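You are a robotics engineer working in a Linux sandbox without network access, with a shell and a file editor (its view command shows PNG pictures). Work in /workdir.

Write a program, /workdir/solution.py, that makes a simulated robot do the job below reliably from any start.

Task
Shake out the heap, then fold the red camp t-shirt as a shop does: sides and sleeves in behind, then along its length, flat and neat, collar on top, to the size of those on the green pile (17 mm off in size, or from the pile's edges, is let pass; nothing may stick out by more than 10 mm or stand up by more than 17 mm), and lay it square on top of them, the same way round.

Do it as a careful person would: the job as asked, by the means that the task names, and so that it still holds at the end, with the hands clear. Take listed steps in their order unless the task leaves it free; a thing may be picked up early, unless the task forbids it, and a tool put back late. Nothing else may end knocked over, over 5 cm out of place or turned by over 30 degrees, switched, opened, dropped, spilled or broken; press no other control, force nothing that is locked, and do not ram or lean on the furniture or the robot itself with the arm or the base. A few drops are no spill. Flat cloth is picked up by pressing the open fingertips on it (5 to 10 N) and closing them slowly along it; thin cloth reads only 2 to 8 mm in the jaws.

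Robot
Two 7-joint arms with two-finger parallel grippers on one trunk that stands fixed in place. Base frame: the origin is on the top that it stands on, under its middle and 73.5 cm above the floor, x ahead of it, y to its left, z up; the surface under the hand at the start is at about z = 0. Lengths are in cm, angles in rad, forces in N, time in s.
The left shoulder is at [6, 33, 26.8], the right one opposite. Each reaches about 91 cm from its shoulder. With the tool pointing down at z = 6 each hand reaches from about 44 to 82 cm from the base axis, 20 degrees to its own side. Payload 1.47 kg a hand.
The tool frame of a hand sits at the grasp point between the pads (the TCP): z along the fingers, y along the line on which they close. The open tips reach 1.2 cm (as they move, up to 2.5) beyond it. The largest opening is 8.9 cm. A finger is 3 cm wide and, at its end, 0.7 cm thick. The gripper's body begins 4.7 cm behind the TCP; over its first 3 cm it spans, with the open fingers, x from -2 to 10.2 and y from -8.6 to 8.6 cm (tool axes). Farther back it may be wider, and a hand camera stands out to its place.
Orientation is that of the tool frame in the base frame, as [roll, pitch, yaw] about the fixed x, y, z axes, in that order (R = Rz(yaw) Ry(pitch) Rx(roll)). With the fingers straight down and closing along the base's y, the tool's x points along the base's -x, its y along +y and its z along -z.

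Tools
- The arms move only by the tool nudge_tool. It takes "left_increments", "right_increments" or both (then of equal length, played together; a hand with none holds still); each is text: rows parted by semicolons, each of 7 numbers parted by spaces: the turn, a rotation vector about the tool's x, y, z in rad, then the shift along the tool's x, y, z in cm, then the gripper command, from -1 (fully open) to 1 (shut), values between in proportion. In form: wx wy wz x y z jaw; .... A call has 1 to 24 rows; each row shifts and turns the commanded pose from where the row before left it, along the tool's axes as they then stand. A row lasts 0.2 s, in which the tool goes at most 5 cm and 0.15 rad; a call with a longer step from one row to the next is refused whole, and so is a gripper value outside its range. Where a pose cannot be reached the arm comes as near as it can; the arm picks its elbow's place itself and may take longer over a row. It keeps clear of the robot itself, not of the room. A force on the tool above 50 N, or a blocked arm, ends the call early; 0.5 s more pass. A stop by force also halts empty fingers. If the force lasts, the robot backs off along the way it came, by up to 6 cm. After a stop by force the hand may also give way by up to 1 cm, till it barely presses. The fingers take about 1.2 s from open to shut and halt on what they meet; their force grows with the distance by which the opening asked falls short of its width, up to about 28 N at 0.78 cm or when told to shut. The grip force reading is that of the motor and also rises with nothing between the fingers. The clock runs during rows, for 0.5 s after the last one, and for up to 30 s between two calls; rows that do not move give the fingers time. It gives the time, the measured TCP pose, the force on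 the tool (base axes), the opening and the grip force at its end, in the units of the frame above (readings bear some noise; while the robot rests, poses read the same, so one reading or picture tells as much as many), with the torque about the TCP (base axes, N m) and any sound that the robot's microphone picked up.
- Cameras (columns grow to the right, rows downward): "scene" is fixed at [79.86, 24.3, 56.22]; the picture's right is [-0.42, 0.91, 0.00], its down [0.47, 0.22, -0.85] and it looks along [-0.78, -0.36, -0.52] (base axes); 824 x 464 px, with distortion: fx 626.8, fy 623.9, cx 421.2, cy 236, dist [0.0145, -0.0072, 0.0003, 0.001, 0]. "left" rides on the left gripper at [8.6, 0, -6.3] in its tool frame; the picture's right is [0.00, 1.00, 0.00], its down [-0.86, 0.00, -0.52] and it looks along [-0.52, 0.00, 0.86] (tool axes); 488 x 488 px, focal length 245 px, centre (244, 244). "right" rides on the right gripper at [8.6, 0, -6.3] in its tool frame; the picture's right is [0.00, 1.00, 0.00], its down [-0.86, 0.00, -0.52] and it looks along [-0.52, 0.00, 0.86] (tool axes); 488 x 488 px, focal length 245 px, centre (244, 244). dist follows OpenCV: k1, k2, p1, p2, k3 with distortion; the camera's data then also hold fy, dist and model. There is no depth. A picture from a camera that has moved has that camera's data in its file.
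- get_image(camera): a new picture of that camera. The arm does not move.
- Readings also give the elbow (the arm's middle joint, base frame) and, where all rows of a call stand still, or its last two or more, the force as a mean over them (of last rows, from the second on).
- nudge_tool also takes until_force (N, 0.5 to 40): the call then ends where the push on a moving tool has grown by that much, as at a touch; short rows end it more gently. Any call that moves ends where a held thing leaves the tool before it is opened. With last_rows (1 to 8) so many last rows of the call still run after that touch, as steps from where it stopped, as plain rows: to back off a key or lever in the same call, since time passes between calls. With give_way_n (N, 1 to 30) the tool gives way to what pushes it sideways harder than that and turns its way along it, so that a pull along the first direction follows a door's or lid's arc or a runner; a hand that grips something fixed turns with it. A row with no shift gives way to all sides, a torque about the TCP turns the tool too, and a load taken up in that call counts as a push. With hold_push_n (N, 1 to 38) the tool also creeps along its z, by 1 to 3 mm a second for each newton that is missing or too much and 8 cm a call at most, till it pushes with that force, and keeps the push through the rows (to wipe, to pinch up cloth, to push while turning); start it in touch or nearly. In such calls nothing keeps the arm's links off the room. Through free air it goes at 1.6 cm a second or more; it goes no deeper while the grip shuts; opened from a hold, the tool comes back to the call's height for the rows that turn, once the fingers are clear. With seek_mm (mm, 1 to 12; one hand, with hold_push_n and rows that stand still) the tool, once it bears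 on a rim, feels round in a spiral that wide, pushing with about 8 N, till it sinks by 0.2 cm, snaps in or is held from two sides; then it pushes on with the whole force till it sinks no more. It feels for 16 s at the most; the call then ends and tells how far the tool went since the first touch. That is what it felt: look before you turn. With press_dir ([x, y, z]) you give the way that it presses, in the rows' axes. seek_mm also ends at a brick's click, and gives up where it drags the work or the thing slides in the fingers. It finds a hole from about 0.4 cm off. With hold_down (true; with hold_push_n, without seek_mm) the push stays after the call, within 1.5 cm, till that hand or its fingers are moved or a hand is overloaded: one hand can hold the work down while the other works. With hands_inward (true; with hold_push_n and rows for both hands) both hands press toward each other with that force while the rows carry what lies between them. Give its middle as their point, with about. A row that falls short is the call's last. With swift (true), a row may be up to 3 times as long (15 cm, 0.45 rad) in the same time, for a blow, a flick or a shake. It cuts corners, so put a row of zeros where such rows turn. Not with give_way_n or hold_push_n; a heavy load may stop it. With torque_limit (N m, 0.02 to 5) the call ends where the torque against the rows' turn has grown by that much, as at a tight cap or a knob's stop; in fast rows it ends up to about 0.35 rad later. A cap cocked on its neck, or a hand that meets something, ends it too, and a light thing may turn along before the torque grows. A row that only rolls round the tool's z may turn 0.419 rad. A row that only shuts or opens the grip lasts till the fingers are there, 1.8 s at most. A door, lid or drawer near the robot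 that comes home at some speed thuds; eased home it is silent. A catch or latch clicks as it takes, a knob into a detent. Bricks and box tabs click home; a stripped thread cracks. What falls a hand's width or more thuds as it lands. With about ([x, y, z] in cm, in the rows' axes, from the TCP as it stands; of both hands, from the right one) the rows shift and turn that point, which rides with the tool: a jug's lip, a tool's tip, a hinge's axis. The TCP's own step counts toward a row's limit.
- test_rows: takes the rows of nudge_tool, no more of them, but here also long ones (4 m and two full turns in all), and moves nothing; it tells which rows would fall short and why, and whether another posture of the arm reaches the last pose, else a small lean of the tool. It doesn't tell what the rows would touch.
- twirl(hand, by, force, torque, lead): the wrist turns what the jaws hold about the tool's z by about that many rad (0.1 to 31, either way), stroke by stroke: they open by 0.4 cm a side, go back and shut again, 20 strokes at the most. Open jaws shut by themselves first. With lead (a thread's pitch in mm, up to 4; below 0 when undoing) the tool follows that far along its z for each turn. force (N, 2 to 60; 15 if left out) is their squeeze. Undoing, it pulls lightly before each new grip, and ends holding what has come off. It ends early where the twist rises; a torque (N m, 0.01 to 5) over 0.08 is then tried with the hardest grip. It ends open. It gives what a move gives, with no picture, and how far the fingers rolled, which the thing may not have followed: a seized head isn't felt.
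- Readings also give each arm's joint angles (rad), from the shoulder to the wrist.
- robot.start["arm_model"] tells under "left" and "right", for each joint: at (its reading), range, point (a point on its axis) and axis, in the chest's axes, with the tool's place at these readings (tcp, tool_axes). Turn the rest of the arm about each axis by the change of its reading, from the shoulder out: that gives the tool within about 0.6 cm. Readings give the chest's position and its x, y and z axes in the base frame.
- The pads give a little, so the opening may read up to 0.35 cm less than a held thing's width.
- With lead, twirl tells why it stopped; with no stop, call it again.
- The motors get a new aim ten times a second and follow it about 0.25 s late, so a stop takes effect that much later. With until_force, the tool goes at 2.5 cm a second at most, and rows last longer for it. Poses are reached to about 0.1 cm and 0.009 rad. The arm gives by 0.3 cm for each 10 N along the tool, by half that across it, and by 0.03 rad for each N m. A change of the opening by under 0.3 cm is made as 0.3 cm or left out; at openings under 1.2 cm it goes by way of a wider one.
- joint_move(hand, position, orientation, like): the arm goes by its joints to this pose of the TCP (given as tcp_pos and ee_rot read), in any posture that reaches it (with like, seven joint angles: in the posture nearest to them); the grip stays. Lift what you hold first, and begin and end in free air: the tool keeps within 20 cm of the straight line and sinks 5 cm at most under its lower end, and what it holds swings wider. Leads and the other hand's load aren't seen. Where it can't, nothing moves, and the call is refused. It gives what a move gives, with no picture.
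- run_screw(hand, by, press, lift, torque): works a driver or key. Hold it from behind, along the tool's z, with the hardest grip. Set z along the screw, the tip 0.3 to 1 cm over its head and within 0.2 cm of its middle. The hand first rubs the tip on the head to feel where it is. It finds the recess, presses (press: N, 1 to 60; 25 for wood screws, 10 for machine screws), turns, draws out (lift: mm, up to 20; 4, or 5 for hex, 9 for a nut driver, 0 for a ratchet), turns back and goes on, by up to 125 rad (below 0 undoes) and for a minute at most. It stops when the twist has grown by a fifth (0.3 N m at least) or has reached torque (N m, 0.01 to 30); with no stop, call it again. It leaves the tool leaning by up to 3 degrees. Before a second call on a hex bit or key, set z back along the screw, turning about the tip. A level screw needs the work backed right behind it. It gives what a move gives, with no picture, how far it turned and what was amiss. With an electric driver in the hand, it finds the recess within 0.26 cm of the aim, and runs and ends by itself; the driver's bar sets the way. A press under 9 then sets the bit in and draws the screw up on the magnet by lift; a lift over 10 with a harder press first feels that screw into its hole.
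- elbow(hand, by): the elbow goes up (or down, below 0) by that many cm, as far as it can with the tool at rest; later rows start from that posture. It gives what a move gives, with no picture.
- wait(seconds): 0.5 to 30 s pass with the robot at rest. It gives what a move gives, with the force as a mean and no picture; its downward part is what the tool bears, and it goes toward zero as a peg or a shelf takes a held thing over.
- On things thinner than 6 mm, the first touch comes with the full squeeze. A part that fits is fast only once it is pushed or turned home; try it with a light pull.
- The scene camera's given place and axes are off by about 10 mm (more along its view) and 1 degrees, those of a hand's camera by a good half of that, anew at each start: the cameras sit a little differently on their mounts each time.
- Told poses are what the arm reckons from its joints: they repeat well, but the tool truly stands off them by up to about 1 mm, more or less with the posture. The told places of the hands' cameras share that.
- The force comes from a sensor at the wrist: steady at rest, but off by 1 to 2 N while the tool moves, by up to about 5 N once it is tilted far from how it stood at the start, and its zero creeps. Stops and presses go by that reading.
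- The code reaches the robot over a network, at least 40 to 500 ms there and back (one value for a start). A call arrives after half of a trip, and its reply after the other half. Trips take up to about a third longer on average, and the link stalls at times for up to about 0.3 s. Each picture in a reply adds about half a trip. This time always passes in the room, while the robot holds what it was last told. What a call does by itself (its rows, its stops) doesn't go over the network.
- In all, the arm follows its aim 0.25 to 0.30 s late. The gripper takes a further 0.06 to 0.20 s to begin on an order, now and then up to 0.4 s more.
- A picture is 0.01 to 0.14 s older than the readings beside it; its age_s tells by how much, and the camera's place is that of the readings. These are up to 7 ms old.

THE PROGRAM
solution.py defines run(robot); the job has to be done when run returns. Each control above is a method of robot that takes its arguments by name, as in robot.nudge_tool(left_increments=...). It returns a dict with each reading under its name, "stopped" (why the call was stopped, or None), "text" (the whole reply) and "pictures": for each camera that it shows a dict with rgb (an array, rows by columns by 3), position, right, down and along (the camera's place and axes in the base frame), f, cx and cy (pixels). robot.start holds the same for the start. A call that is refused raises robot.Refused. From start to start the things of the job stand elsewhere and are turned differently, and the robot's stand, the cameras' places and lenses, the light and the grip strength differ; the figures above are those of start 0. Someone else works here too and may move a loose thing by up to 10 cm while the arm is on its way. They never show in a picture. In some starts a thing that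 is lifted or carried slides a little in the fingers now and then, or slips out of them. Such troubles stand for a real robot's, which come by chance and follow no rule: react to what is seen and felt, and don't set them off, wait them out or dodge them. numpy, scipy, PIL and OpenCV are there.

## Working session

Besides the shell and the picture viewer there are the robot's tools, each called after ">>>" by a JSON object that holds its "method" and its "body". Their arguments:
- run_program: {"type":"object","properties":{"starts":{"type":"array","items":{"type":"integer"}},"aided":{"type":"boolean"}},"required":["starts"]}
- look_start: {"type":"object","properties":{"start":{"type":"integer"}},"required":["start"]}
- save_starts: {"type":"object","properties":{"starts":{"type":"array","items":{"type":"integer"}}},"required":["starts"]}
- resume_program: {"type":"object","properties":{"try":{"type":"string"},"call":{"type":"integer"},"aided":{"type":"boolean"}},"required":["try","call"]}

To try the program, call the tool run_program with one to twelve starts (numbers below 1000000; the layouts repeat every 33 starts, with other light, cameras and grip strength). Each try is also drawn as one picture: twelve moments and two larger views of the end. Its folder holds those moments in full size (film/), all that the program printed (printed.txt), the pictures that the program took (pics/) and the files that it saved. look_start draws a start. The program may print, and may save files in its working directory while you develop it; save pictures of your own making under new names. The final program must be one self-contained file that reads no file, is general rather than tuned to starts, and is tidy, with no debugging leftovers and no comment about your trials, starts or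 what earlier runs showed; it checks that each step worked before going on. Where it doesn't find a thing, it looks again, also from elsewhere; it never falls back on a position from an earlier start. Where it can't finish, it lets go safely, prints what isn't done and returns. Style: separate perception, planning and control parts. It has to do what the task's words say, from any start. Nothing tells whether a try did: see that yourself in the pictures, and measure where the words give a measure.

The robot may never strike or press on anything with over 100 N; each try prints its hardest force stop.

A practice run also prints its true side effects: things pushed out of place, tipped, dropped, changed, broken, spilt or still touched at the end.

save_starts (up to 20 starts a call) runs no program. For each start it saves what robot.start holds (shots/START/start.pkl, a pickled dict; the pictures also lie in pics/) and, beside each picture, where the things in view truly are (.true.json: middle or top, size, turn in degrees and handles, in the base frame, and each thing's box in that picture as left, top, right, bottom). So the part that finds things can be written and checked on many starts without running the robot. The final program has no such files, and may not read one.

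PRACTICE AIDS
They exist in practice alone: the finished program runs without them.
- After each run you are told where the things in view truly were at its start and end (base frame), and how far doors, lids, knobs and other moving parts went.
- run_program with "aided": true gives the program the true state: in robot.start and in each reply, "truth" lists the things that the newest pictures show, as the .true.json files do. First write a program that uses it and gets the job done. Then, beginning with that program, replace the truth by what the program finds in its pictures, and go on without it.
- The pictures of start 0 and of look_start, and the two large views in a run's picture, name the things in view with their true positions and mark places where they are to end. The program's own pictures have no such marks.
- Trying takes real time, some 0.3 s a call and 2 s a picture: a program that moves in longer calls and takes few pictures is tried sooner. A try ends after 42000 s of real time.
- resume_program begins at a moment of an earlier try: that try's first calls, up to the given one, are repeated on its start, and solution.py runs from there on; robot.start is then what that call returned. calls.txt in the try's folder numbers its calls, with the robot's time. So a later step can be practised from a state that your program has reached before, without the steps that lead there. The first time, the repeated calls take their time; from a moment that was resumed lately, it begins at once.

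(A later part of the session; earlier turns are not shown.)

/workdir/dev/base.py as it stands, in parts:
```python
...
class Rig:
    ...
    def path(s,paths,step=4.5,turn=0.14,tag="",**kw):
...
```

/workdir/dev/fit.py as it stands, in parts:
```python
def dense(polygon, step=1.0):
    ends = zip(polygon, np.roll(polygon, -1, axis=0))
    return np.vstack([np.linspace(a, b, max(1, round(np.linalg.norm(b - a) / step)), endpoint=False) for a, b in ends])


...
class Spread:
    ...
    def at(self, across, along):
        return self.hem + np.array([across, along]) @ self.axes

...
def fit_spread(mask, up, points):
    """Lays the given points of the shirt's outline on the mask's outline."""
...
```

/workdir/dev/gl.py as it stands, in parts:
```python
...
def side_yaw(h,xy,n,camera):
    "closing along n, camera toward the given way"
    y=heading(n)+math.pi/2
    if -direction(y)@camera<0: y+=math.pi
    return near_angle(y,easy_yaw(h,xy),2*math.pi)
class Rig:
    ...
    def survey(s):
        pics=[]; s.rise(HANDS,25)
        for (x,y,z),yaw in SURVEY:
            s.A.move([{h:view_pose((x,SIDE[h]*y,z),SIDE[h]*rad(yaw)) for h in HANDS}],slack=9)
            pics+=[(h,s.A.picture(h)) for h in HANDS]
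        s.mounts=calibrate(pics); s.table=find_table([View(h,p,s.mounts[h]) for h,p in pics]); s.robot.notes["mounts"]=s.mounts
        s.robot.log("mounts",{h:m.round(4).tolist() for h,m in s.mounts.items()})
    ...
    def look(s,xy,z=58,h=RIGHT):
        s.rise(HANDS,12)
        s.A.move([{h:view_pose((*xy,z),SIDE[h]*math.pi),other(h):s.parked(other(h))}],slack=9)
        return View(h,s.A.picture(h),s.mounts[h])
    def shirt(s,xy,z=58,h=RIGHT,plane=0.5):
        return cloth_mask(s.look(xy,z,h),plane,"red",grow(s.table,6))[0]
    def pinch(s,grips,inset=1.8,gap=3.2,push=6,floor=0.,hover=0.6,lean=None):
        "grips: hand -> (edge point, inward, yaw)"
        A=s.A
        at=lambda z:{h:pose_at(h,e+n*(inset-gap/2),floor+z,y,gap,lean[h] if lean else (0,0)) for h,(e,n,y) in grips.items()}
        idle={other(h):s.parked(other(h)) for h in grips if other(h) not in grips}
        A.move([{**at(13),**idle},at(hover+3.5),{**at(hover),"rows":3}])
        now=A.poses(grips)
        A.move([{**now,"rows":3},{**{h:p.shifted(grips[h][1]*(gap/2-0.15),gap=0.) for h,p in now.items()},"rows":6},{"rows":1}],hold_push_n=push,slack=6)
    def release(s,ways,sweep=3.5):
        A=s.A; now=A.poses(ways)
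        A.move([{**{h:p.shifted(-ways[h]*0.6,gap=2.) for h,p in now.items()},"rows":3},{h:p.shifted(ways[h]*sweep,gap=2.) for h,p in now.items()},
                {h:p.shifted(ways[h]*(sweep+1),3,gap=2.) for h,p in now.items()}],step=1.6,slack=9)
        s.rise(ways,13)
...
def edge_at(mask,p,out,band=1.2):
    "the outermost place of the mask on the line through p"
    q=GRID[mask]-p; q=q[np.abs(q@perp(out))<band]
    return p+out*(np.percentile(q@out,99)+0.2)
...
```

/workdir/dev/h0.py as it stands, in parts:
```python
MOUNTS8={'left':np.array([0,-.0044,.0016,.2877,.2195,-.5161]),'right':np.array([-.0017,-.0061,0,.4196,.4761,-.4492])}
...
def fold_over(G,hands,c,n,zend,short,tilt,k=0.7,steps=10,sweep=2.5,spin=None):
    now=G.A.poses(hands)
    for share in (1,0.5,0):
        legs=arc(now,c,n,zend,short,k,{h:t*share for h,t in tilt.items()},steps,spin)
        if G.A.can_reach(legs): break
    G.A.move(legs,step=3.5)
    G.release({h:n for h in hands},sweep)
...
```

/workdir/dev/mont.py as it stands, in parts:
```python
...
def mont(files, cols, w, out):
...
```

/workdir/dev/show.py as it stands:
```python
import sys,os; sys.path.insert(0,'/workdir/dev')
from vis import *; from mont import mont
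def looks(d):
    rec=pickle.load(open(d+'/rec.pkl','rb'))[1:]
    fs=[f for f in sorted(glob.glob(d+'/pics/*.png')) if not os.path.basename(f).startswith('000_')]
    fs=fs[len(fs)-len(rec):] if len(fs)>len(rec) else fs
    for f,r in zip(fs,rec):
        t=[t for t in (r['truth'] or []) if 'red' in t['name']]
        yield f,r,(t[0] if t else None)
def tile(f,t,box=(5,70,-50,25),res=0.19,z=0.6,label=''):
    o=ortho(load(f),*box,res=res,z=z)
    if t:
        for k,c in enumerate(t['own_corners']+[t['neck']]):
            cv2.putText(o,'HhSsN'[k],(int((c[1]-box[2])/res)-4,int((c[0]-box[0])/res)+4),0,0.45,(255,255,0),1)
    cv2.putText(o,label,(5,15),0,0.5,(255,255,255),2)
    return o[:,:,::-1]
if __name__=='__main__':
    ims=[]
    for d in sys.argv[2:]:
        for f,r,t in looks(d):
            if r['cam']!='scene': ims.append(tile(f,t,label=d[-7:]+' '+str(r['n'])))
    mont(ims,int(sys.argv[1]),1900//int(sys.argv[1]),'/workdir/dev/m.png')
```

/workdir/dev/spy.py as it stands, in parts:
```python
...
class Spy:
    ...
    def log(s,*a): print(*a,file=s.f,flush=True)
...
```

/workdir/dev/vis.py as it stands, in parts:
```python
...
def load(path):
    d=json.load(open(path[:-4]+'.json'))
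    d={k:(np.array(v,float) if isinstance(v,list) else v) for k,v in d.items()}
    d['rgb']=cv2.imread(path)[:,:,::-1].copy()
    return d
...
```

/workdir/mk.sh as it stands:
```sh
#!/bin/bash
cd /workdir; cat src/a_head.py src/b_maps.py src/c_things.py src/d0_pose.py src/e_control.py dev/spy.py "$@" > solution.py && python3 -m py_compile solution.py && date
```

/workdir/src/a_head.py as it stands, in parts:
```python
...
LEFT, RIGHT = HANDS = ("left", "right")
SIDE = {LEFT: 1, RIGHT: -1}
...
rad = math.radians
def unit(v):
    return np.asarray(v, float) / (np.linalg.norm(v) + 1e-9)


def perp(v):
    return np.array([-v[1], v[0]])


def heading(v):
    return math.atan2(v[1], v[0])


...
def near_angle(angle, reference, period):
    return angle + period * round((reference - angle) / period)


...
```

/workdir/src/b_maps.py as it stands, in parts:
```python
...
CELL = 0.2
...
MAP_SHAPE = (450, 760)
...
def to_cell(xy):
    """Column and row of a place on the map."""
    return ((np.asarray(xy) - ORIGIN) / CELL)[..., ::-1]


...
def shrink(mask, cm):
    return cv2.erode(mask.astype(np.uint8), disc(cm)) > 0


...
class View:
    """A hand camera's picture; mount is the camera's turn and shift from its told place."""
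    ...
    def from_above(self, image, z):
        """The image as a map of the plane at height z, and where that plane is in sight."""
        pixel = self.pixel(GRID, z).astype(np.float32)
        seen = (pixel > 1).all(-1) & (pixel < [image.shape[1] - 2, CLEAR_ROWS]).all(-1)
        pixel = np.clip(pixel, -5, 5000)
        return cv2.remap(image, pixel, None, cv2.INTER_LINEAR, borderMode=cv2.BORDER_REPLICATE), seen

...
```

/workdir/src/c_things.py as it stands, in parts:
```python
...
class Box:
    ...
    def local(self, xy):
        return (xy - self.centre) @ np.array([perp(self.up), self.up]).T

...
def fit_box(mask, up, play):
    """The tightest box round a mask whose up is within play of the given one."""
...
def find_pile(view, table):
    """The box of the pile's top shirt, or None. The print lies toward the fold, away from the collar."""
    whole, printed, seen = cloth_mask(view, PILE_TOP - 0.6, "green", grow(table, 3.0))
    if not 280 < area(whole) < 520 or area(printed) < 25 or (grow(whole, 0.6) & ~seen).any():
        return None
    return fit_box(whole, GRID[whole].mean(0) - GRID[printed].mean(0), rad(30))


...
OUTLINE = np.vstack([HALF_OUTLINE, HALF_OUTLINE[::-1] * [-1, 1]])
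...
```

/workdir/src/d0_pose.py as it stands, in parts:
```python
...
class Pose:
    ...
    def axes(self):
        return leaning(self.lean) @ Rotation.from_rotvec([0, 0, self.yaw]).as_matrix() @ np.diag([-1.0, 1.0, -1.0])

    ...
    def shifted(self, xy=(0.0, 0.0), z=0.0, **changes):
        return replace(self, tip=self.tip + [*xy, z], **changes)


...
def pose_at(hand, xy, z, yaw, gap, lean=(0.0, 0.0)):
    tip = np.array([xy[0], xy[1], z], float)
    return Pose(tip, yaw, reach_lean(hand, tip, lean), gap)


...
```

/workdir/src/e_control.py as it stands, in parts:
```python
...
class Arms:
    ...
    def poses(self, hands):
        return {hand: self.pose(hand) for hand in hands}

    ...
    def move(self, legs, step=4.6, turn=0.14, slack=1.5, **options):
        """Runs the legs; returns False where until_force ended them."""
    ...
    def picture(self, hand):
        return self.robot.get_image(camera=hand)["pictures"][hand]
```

View /workdir/dev/m.png

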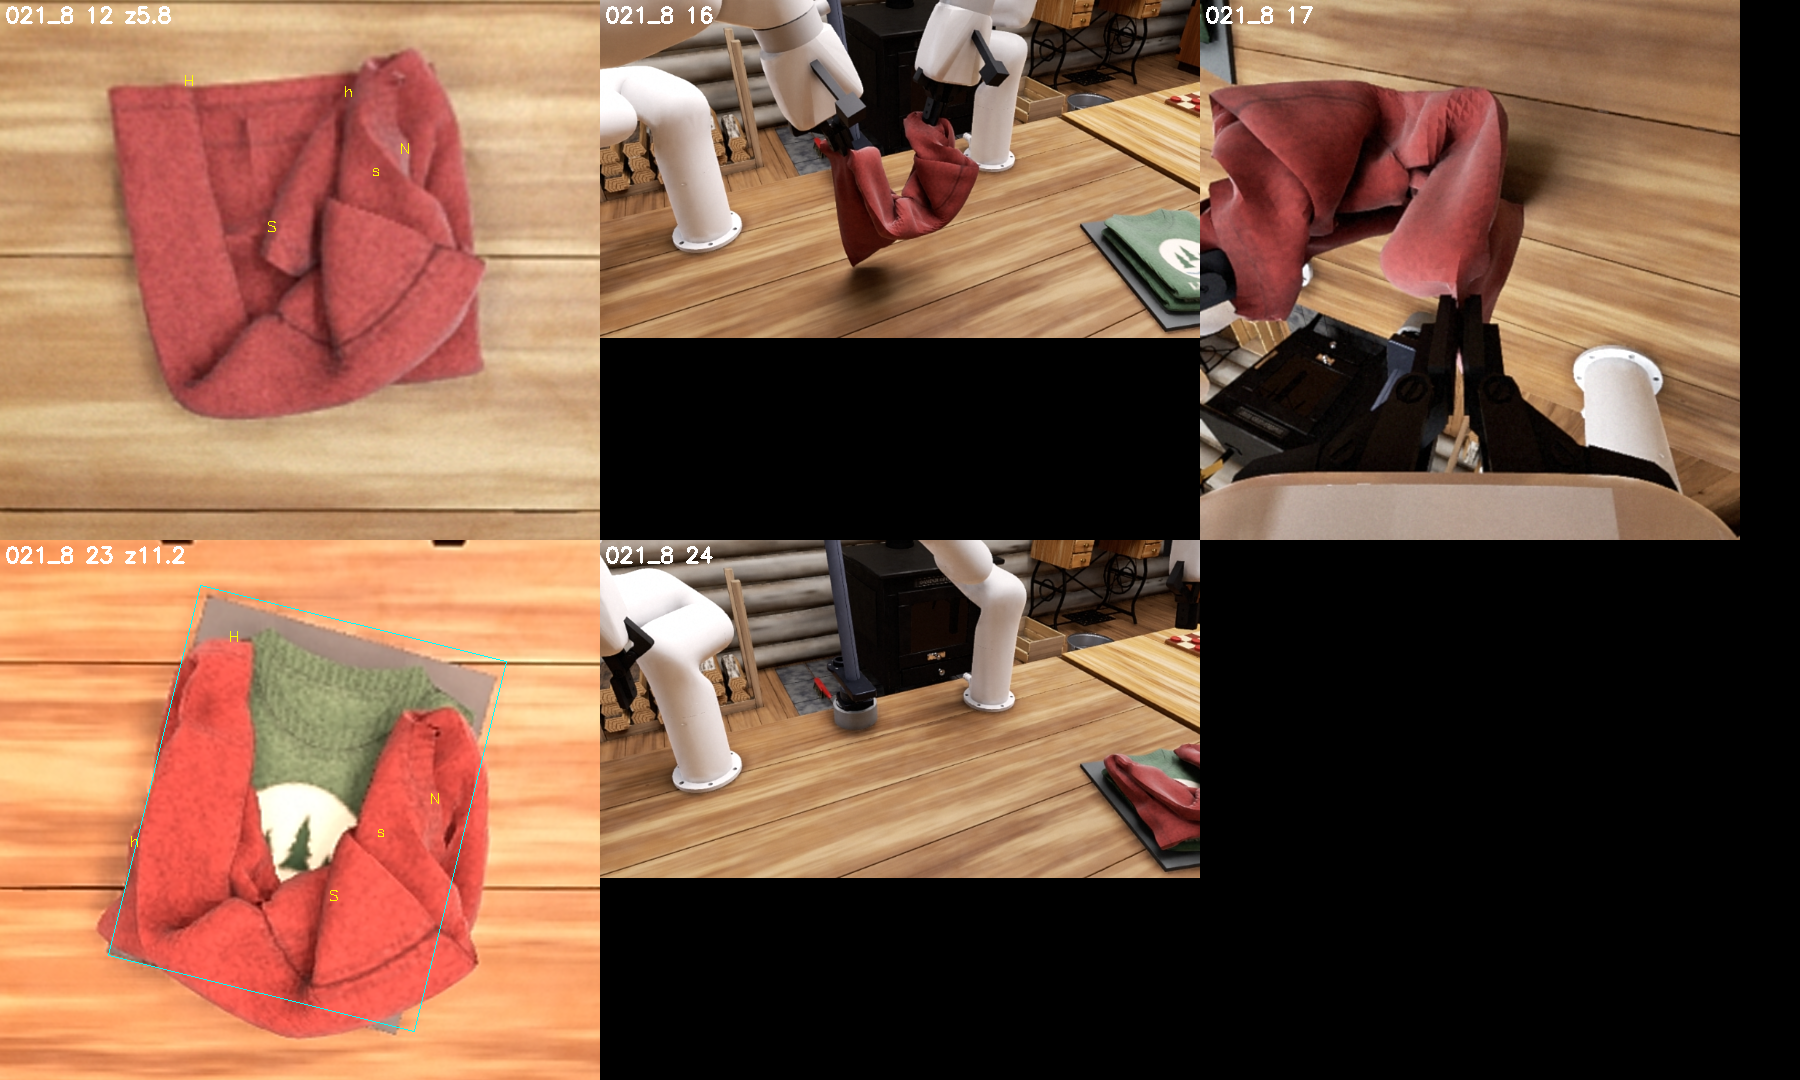

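```bash
cd /workdir && sed -n 88,92p runs/019_start8/calls.txt; cat > dev/h1.py <<'E'
def run(robot):
    robot=Spy(robot); G=Rig(robot); A=G.A; R,L=RIGHT,LEFT; G.mounts=MOUNTS8; robot.notes["mounts"]=G.mounts
    P=find_pile(G.look((50,38),50,L),G.table); robot.notes["pile"]=vars(P)
    m=G.shirt((26,-5),42,plane=1.5); B=fit_box(m,np.array([-1,-0.1]),rad(10)); robot.log("packet",B); v=-B.up; u=perp(v); g={}
    tilt=rad(20)
    for h in HANDS:
        o=u*SIDE[h]; e=edge_at(m,B.at(0,B.length/2-4.0),o); g[h]=(e,-o,side_yaw(h,e,o,v)); robot.log("edge",B.local(e))
    G.pinch(g,inset=2.8,gap=4.4,hover=1.8,lean={h:g[h][1]*tilt for h in HANDS}); now=A.poses(HANDS)
    A.picture(R); A.picture(L)
    w=np.linalg.norm(now[L].tip-now[R].tip); c=(now[L].tip+now[R].tip)[:2]/2; hang=(B.at(0,-B.length/2)-c)@v
    robot.log("w",w,"hang",hang)
    def both(c,z,ahead,lean=0):
        turn=near_angle(heading(ahead)-heading(v),0,2*math.pi)
        return {h:pose_at(h,c+perp(ahead)*SIDE[h]*w/2,z,now[h].yaw+turn,0,ahead*lean-perp(ahead)*SIDE[h]*tilt) for h in HANDS}
    a=-P.up; far=P.at(0,-11.1)
    A.move([both(c+v*5,8,v),both(c+v*(hang-3),hang-1,v),both(c+v*(hang-3),hang+10,v)],step=3.5)
    A.picture("scene"); A.picture(R)
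    legs=[both(far-a*1.0,hang+9,a),both(far-a*1.0,hang+6,a),both(far-a*(hang-2),10.5,a),both(far-a*hang,6.2,a)]
    A.move(legs[:2],step=3,slack=4); A.move(legs[2:],step=2.0,slack=4)
    now=A.poses(HANDS); out={h:perp(a)*SIDE[h] for h in HANDS}; A.picture(L)
    A.move([{**{h:p.shifted(out[h]*0.7,0.3,gap=2.) for h,p in now.items()},"rows":3},{h:p.shifted(out[h]*1.5,1.0,gap=2.) for h,p in now.items()},{h:p.shifted(out[h]*4.5,1.0,gap=2.) for h,p in now.items()},{h:p.shifted(out[h]*5,5,gap=2.) for h,p in now.items()}],step=1.6,slack=9)
    G.look(P.centre,42,L); A.picture("scene")
E
./mk.sh dev/gl.py dev/fit.py dev/h0.py dev/h1.py
```

```text
88 245.0 s nudge_tool
89 247.4 s nudge_tool
90 248.6 s nudge_tool
91 252.8 s nudge_tool
92 253.0 s get_image
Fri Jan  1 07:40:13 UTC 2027
```

>>> {"method": "resume_program", "body": {"try": "019_start8", "call": 90, "aided": true}}

```text
start 8: the program ran to its end; ended at 287 s after 18 calls; force stops 0; side effects: none; picture: runs/022_start8/film.png
truly, at the start (base frame, cm): red camp t-shirt middle [41.7, -7.1, 2.9], its own corners (two of the hem, then the upper outer ends) [[36.8, -3.9, 0.1], [43.1, -4.9, 0.1], [50.1, -4.5, 0.2], [34.6, -9.6, 0.1]], the middle of its top edge [47.5, -8.3, 1.7], 20% lying open; folded green t-shirt middle [51.6, 40.8, 4.0], turned 76.0 degrees
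truly, at the end (base frame, cm): red camp t-shirt middle [53.0, 40.2, 6.4], its own corners (two of the hem, then the upper outer ends) [[42.7, 37.9, 5.5], [47.6, 46.4, 5.9], [51.1, 39.5, 6.6], [52.9, 43.7, 7.0]], the middle of its top edge [41.9, 44.1, 5.2], 29% lying open; folded green t-shirt middle [51.6, 40.8, 4.0], turned 76.0 degrees; folded green t-shirt middle [51.7, 40.6, 1.9], turned 73.0 degrees; shirt board middle [51.8, 40.4, 0.5], turned 74.0 degrees
```

```bash
cd /workdir; SKIP=1 python3 dev/sv.py 4 runs/022_start8; cut -c1-300 runs/022_start8/log.txt | grep -v "look\|rise" 
```

```text
packet Box(centre=array([23.04145751, -5.84552427]), up=array([-0.99586762, -0.0908167 ]), width=np.float64(19.722202234596292), length=np.float64(21.1032909992323))
edge [-9.40241826  6.5516455 ]
edge [9.89835861 6.5516455 ]
[5] pinch t=261.8 real=15 | l [15.8,3.0,4.2] F[-0.1,0.0,-0.3] g4.48 e57 | r [17.8,-16.2,4.2] F[0.0,-0.3,-0.4] g4.28 e43 
[6] pinch t=264.6 real=52 | l [16.0,0.6,3.4] F[-0.5,1.0,3.7] g0.52 e56 | r [17.5,-13.9,3.4] F[0.1,-1.8,3.6] g0.56 e46 
w 13.334855983301715 hang 17.065836913606933
[9]  t=268.6 real=111 | l [29.9,1.9,29.3] F[-0.3,0.0,-0.6] g0.52 e55 | r [31.3,-13.1,29.3] F[0.1,-0.1,-0.7] g0.52 e41 
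[12]  t=275.3 real=178 | l [63.5,44.8,25.3] F[-0.5,0.3,-0.4] g0.48 e46 | r [59.0,29.8,25.1] F[-0.2,0.1,-0.5] g0.52 e41 
[13]  t=278.7 real=216 | l [48.0,49.3,8.7] F[0.7,0.3,2.5] g0.52 e51 | r [43.9,34.7,8.7] F[-0.2,-0.6,1.7] g0.52 e36 
[15]  t=281.6 real=247 | l [49.3,54.1,13.5] F[-0.4,0.0,-0.4] g2.0 e50 | r [42.5,29.9,13.5] F[-0.1,-0.1,-0.5] g1.96 e44 
```

View /workdir/dev/m.png

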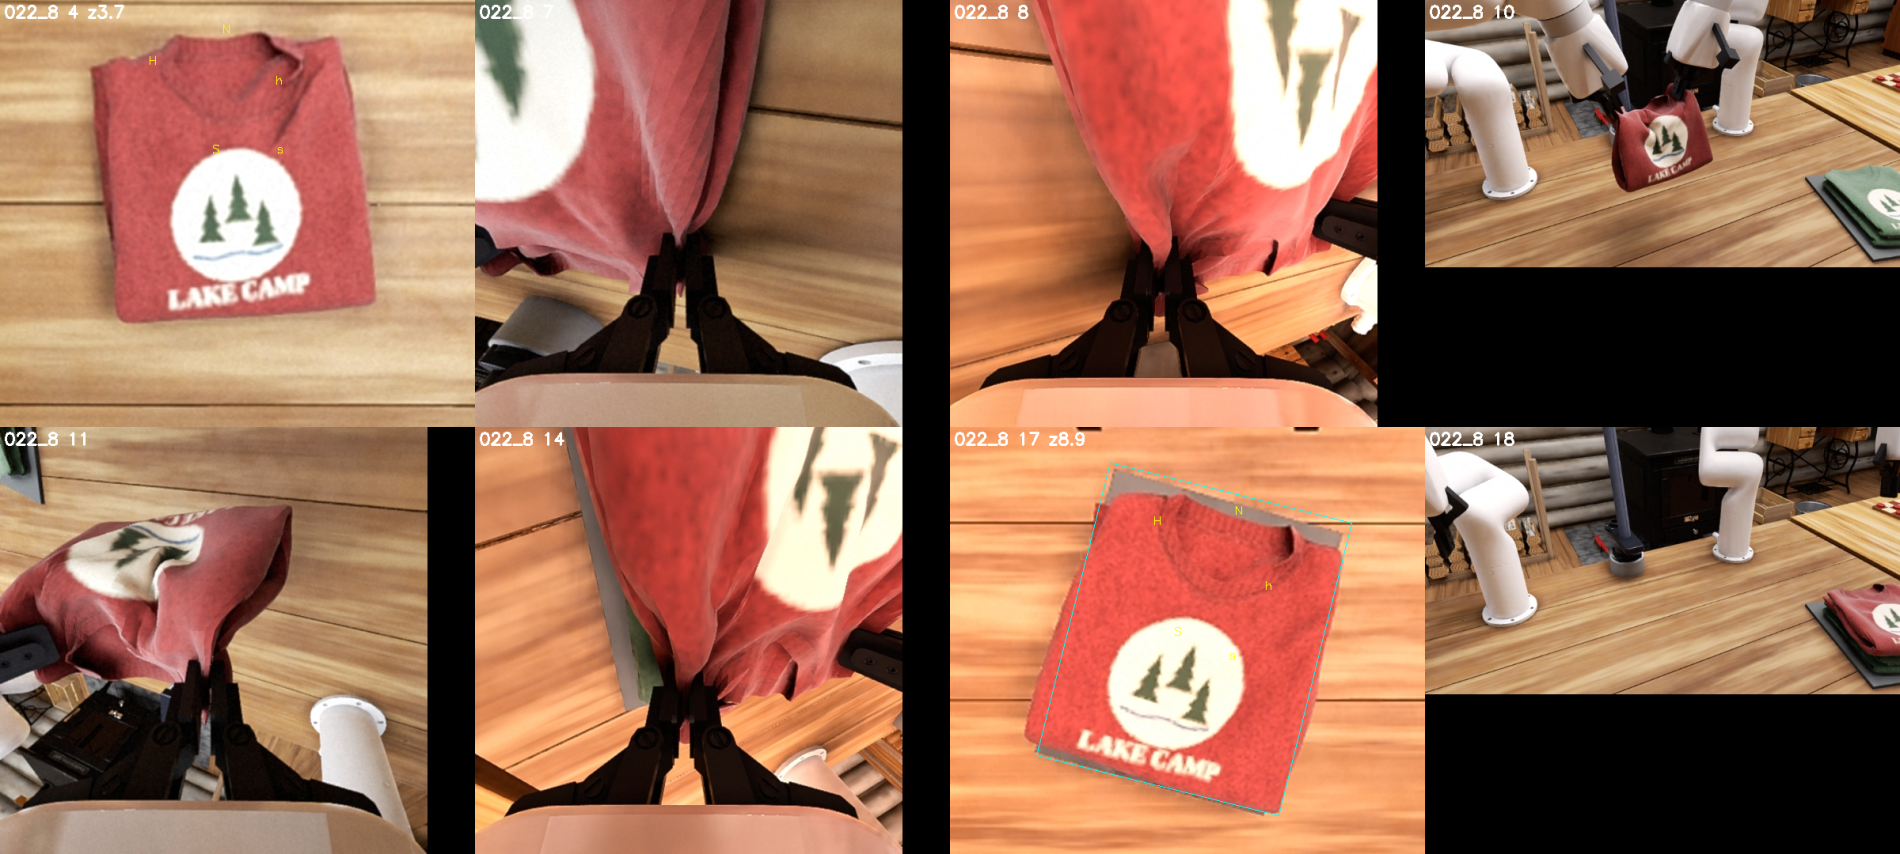

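```bash
cd /workdir && python3 - <<'E'
import sys; sys.path.insert(0,'dev')
from sh import *
D=pickle.load(open('dev/survey.pkl','rb')); print(type(D), list(D)[:3], type(list(D.values())[0]))
for s in range(33):
    T=json.load(open(f'shots/{s}/pics/000_scene.true.json'))['things']
    for c in ('left','right'): T+=json.load(open(f'shots/{s}/pics/000_{c}.true.json'))['things']
    g=[t for t in T if 'green' in t['name'] and t['centre'][2]>3]; r=[t for t in T if 'red' in t['name']]
    print(s, r and r[0]['centre'][:2], g and (g[0]['centre'][:2],g[0]['yaw']), end=' ; ')
E
cat dev/tq.py
```

```text
<class 'dict'> ['runs/011_start0', 'runs/011_start2', 'runs/011_start3'] <class 'tuple'>
0 [34.5, -2.2] ([35.6, 44.2], 118.0) ; 1 [49.4, -4.7] ([51.8, 41.4], 102.0) ; 2 [24.4, 7.3] ([34.3, 51.2], 71.0) ; 3 [34.3, -10.0] ([40.4, 24.5], 116.0) ; 4 [22.4, -2.4] ([53.6, 28.0], 67.0) ; 5 [35.7, 8.0] ([42.4, 38.3], 104.0) ; 6 [53.3, -2.2] ([50.2, 41.6], 104.0) ; 7 [36.0, -8.2] ([45.2, 35.2], 108.0) ; 8 [41.7, -7.1] ([51.6, 40.8], 76.0) ; 9 [44.3, -8.7] ([44.1, 29.9], 106.0) ; 10 [50.4, -9.4] ([50.9, 24.0], 67.0) ; 11 [43.7, 0.0] ([49.7, 37.9], 106.0) ; 12 [30.2, -16.5] ([31.6, 12.1], 112.0) ; 13 [38.1, 0.1] ([43.6, 35.9], 90.0) ; 14 [37.1, 2.9] ([24.9, 25.0], 148.0) ; 15 [46.1, -11.7] ([29.1, 14.4], 128.0) ; 16 [46.2, -7.9] ([50.3, 27.1], 103.0) ; 17 [48.1, 1.9] ([49.0, 28.2], 92.0) ; 18 [22.6, -14.3] ([29.4, 25.9], 105.0) ; 19 [49.3, -3.2] ([50.3, 32.0], 93.0) ; 20 [21.1, -5.6] ([29.0, 30.0], 95.0) ; 21 [28.4, 1.3] ([35.2, 28.8], 93.0) ; 22 [41.0, -10.4] ([49.8, 31.6], 69.0) ; 23 [51.1, -12.2] ([50.7, 27.0], 86.0) ; 24 [44.4, -10.1] ([44.4, 27.2], 70.0) ; 25 [27.2, -12.3] ([28.3, 20.3], 77.0) ; 26 [32.9, -12.0] ([38.8, 32.9], 116.0) ; 27 [31.8, 5.8] ([42.0, 40.5], 124.0) ; 28 [30.7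, -3.2] ([39.5, 40.3], 79.0) ; 29 [50.3, 5.6] ([52.7, 46.8], 78.0) ; 30 [28.7, -1.7] ([32.7, 28.4], 72.0) ; 31 [18.6, -10.9] ([57.3, 9.7], 67.0) ; 32 [35.4, -16.7] ([38.9, 21.5], 88.0) ; import sys,time; sys.path.insert(0,'/workdir/dev')
from show import *
exec("".join(open(f'/workdir/src/{n}.py').read() for n in ('a_head','b_maps','c_things')))
S=pickle.load(open('dev/survey.pkl','rb')); ims=[]
for d in S:
    M,T=S[d]; L=list(looks(d))[:8]
    g=max([t for r in pickle.load(open(d+'/rec.pkl','rb')) for t in r['truth'] if 'green' in t['name']],key=lambda t:t['centre'][2]); c=np.array(g['centre'][:2]); a=rad(g['yaw'])
    V=[View(r['cam'],load(f),M[r['cam']]) for f,r,t in L]; V.sort(key=lambda v:np.linalg.norm(v.eye[:2]-c))
    out=[]
    for v in V[:3]:
        b=find_pile(v,T); tb=Box(c,-direction(a-math.pi/2),0,0); w,p,s=cloth_mask(v,4.4,'green',grow(T,3))
        out.append(f'None {area(w):.0f} {area(p):.0f}' if b is None else f"{np.linalg.norm(v.eye[:2]-c):.0f}: {tb.local(b.centre).round(1)} {math.degrees(near_angle(heading(b.up)-heading(tb.up),0,2*math.pi)):.1f} {b.width:.1f}x{b.length:.1f}")
        if v is V[0]:
            im=v.from_above(v.rgb,4.4)[0][:,:,::-1].copy(); im[w^shrink(w,0.2)]=(255,0,0); im[p]=(0,0,255); j,i=to_cell(c).astype(int); ims.append(im[max(i-90,0):i+90,j-90:j+90])
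    print(d[-7:],*out,sep=' | ')
mont(ims,6,270,'dev/m.png')
```

```bash
cd /workdir && python3 - <<'E'
import sys; sys.path.insert(0,'dev')
from sh import *
D=pickle.load(open('dev/survey.pkl','rb')); ims=[]
for d,(M,T) in D.items():
    f,r,t=list(looks(d))[2]; acc=np.zeros(MAP_SHAPE+(3,)); cnt=np.zeros(MAP_SHAPE)
    for f,r,t in list(looks(d))[:8]:
        v=View(r['cam'],load(f),M[r['cam']]); im,seen=v.from_above(v.rgb,0.); acc+=im*seen[...,None]; cnt+=seen
    im=(acc/np.maximum(cnt,1)[...,None]).astype(np.uint8)[:,:,::-1].copy(); im[T^shrink(T,0.4)]=(255,255,0)
    for x in range(0,81,10): im[int((x+6)/CELL),::4]=255
    for y in range(-70,71,10): im[::4,int((y+76)/CELL)]=255
    for y in(33,-33): cv2.circle(im,tuple(to_cell(np.array([6,y])).astype(int)),30,(0,0,255),2)
    cv2.putText(im,d[14:],(5,40),0,1.4,(255,255,255),3); ims.append(im)
mont(ims,4,475,'dev/m.png')
E
```

```text
(no output)
```

View /workdir/dev/m.png

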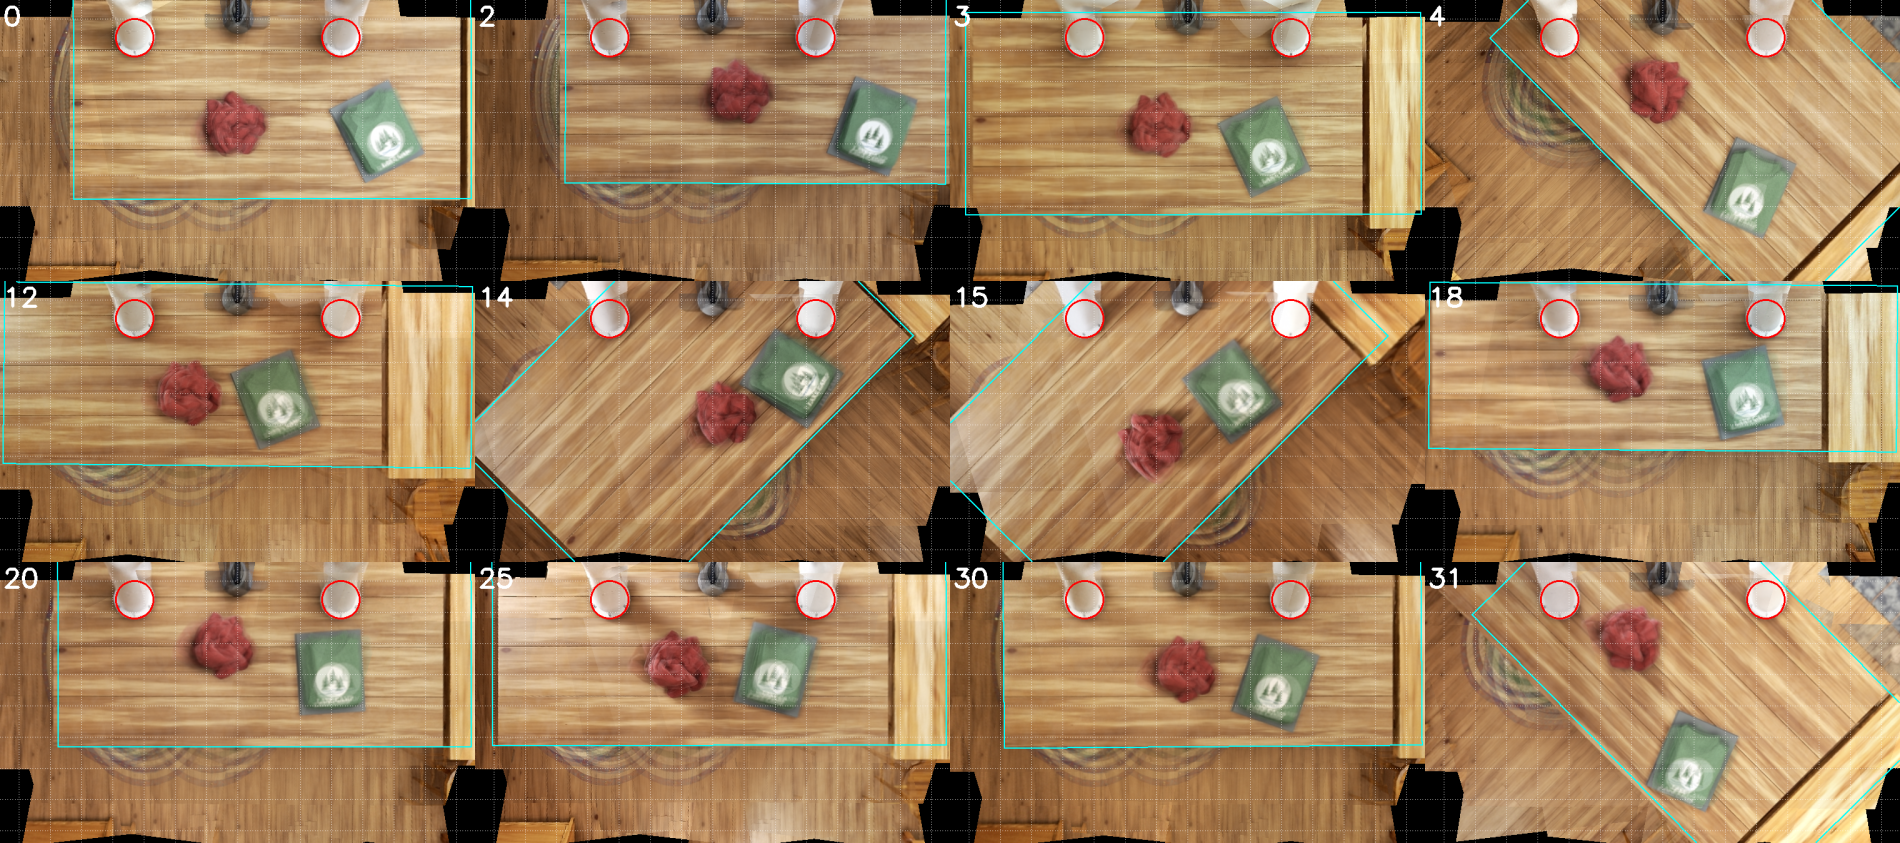

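```bash
cd /workdir && cat > dev/h1.py <<'E'
def run(robot):
    robot=Spy(robot); G=Rig(robot); A=G.A; R,L=RIGHT,LEFT; G.mounts=MOUNTS8; robot.notes["mounts"]=G.mounts
    mid=(34,-6); m=G.shirt(mid); S=fit_spread(m,np.array([1.,0]),dense(OUTLINE))[0]; v=unit(S.axes[1])
    for h in (R,L):
        s=SIDE[h]; o=perp(v)*s
        for e,zend,short,tilt in ((edge_at(m,S.at(s*15.6,3.0),o),1.6,1.2,30),(edge_at(m,S.at(s*24,31.3),o,0.8),1.9,0.3,15)):
            G.pinch({h:(e,-o,side_yaw(h,e,o,v))},inset=1.8,lean={h:-o*rad(5)})
            fold_over(G,[h],S.at(0,21)+o*9.2,-o,{h:zend},{h:short},{h:tilt},sweep=2.2,steps=8)
        m=G.shirt(mid,plane=0.8)
    B=fit_box(m,v,rad(10)); robot.log("strip",B); v=B.up; u=perp(v); g={}
    for h in HANDS:
        o=u*SIDE[h]; p=edge_at(m,B.at(0,16),o)-o*1.7; e=edge_at(m,p,v,0.5); g[h]=(e,-v,side_yaw(h,e,v,o)); robot.log("edge",B.local(e))
    G.pinch(g,inset=2.9,gap=4.4,hover=1.2,lean={h:-v*rad(6) for h in HANDS}); now=A.poses(HANDS); legs=[]
    for f in np.arange(1,15)/14:
        leg={}
        for h,p in now.items():
            q=B.local(p.tip[:2]); end=B.at(q[0],-B.length/2+0.4); d=np.linalg.norm(end-p.tip[:2])/2
            leg[h]=pose_at(h,p.tip[:2]+(end-p.tip[:2])*(1-math.cos(math.pi*f))/2,p.tip[2]+(2.0-p.tip[2])*f+0.8*d*math.sin(math.pi*f),p.yaw,0,p.lean*(1-f)+v*rad(20)*f)
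        legs.append(leg)
    A.move(legs,step=3.5); A.picture(R); A.picture(L)
    G.release({h:-v for h in HANDS},4)
    P=find_pile(G.look((50,38),50,L),G.table); robot.notes["pile"]=vars(P)
    m=G.shirt((26,-5),42,plane=1.5); B=fit_box(m,-v,rad(10)); robot.log("packet",B); v=-B.up; u=perp(v); g={}
    tilt=rad(20)
    for h in HANDS:
        o=u*SIDE[h]; e=edge_at(m,B.at(0,-B.length/2+16.9),o); g[h]=(e,-o,side_yaw(h,e,o,v)); robot.log("edge",B.local(e))
    G.pinch(g,inset=2.8,gap=4.4,hover=1.8,lean={h:g[h][1]*tilt for h in HANDS}); now=A.poses(HANDS)
    w=np.linalg.norm(now[L].tip-now[R].tip); c=(now[L].tip+now[R].tip)[:2]/2; hang=(B.at(0,-B.length/2)-c)@v
    robot.log("w",w,"hang",hang)
    def both(c,z,ahead,lean=0):
        turn=near_angle(heading(ahead)-heading(v),0,2*math.pi)
        return {h:pose_at(h,c+perp(ahead)*SIDE[h]*w/2,z,now[h].yaw+turn,0,ahead*lean-perp(ahead)*SIDE[h]*tilt) for h in HANDS}
    a=-P.up; far=P.at(0,-B.length/2+0.5)
    A.move([both(c+v*5,8,v),both(c+v*(hang-3),hang-1,v),both(c+v*(hang-3),hang+10,v)],step=3.5)
    A.picture("scene")
    legs=[both(far-a*1.0,hang+9,a),both(far-a*1.0,hang+6,a),both(far-a*(hang-2),10.5,a),both(far-a*hang,6.4,a)]
    A.move(legs[:2],step=3,slack=4); A.move(legs[2:],step=2.0,slack=4)
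    now=A.poses(HANDS); out={h:perp(a)*SIDE[h] for h in HANDS}
    A.move([{**{h:p.shifted(out[h]*0.7,0.3,gap=2.) for h,p in now.items()},"rows":3},{h:p.shifted(out[h]*1.5,0.8,gap=2.) for h,p in now.items()},{h:p.shifted(out[h]*4.5,0.8,gap=2.) for h,p in now.items()},{h:p.shifted(out[h]*5,5,gap=2.) for h,p in now.items()}],step=1.6,slack=9)
    G.look(P.centre,42,L); A.picture("scene")
E
./mk.sh dev/gl.py dev/fit.py dev/h0.py dev/h1.py
```

```text
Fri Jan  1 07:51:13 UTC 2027
```

>>> {"method": "resume_program", "body": {"try": "013_start8", "call": 64, "aided": true}}

```text
start 8: the program crashed; ended at 261 s after 34 calls; force stops 0; side effects: camp tee is still touched; picture: runs/023_start8/film.png
truly, at the start (base frame, cm): red camp t-shirt middle [41.7, -7.1, 2.9], its own corners (two of the hem, then the upper outer ends) [[36.8, -3.9, 0.1], [43.1, -4.9, 0.1], [50.1, -4.5, 0.2], [34.6, -9.6, 0.1]], the middle of its top edge [47.5, -8.3, 1.7], 20% lying open; folded green t-shirt middle [51.6, 40.8, 4.0], turned 76.0 degrees
truly, at the end (base frame, cm): red camp t-shirt middle [23.0, -5.1, 3.3], its own corners (two of the hem, then the upper outer ends) [[15.0, -14.2, 0.4], [15.9, -2.6, 1.3], [19.9, 2.1, 2.0], [14.9, -22.5, 7.7]], the middle of its top edge [20.5, 0.8, 10.1], 34% lying open
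Traceback (most recent call last):
  File "solution.py", line 653, in run
    A.move(legs,step=3.5); A.picture(R); A.picture(L)
    ~~~~~~^^^^^^^^^^^^^^^
  File "solution.py", line 461, in move
    raise Setback(f"the {hand} hand did not reach its place")
<run_path>.Setback: the left hand did not reach its place
```

```bash
cd /workdir; SKIP=1 python3 dev/sv.py 5 runs/023_start8; cut -c1-300 runs/023_start8/log.txt | grep -v "look\|rise\|test\|release" | cut -c1-170 | tail -n 17
```

```text
[6] fold_over t=192.6 real=35 | l [30.0,40.1,32.5] F[-0.4,-0.2,0.0] g4.04 e51 | r [17.6,-11.6,3.6] F[0.4,-0.2,0.0] g0.2 e56 
[9] pinch t=200.3 real=53 | l [29.9,40.0,32.6] F[-0.6,-0.3,-0.2] g4.04 e51 | r [48.2,-27.2,2.9] F[-0.1,-0.1,-0.4] g3.28 e48 
[10] pinch t=203.1 real=65 | l [29.9,40.0,32.6] F[-0.4,-0.5,-0.2] g4.04 e51 | r [48.1,-25.7,2.5] F[0.0,-0.4,5.6] g0.0 e48 
[12] fold_over t=207.2 real=72 | l [29.9,40.0,32.6] F[-0.5,-0.4,-0.1] g4.04 e51 | r [45.2,0.4,4.2] F[0.3,-0.5,0.1] g0.0 e43 
[17] pinch t=217.6 real=82 | l [16.4,8.7,3.0] F[-0.6,-0.2,0.0] g3.12 e56 | r [30.1,-40.1,32.5] F[0.2,-0.2,-0.4] g3.96 e27 
[18] pinch t=220.4 real=96 | l [16.5,7.2,2.7] F[0.1,1.0,4.5] g0.24 e56 | r [30.1,-40.1,32.5] F[0.2,-0.2,-0.3] g3.96 e27 
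[20] fold_over t=223.8 real=117 | l [17.5,-1.6,3.6] F[-1.0,-1.0,0.3] g0.24 e50 | r [30.1,-40.1,32.5] F[0.2,-0.2,-0.2] g3.96 e27 
[23] pinch t=231.0 real=132 | l [43.9,20.8,3.1] F[-0.5,-0.4,-0.1] g3.2 e55 | r [30.0,-40.0,32.5] F[0.2,0.0,-0.1] g3.96 e27 
[24] pinch t=233.8 real=146 | l [44.2,19.2,2.7] F[-0.7,0.6,4.8] g0.04 e55 | r [30.0,-40.0,32.5] F[0.0,0.0,-0.1] g3.96 e27 
[26] fold_over t=238.0 real=167 | l [47.0,-7.9,4.0] F[-0.9,-0.9,0.1] g0.0 e44 | r [30.0,-40.0,32.5] F[0.1,0.0,0.0] g3.96 e27 
strip Box(centre=array([34.61692761, -8.76118746]), up=array([ 0.99769241, -0.06789596]), width=np.float64(32.02620350903424), length=np.float64(41.642034977374784))
edge [14.65456643 19.02536199]
edge [-10.33955871  16.36321098]
[31] pinch t=251.6 real=186 | l [54.1,4.5,3.8] F[-0.6,-0.4,0.0] g4.44 e47 | r [49.7,-20.3,3.8] F[0.0,-0.2,0.0] g4.24 e42 
[32] pinch t=254.4 real=208 | l [52.2,4.6,2.9] F[0.9,-0.9,5.6] g0.44 e48 | r [47.7,-20.1,2.6] F[1.6,-0.1,4.9] g0.32 e42 
[33]  t=257.8 real=240 | l [35.3,5.8,17.9] F[-0.4,-0.7,-0.5] g0.4 e56 | r [32.1,-19.1,16.8] F[0.0,-0.2,-0.3] g0.32 e45 
[34]  t=261.0 real=269 | l [18.5,7.0,13.2] F[-0.5,-0.4,-0.6] g0.4 e53 | r [16.9,-17.9,12.8] F[0.4,-0.2,-0.4] g0.32 e41  right hand out of reach, approached as far as the 
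```

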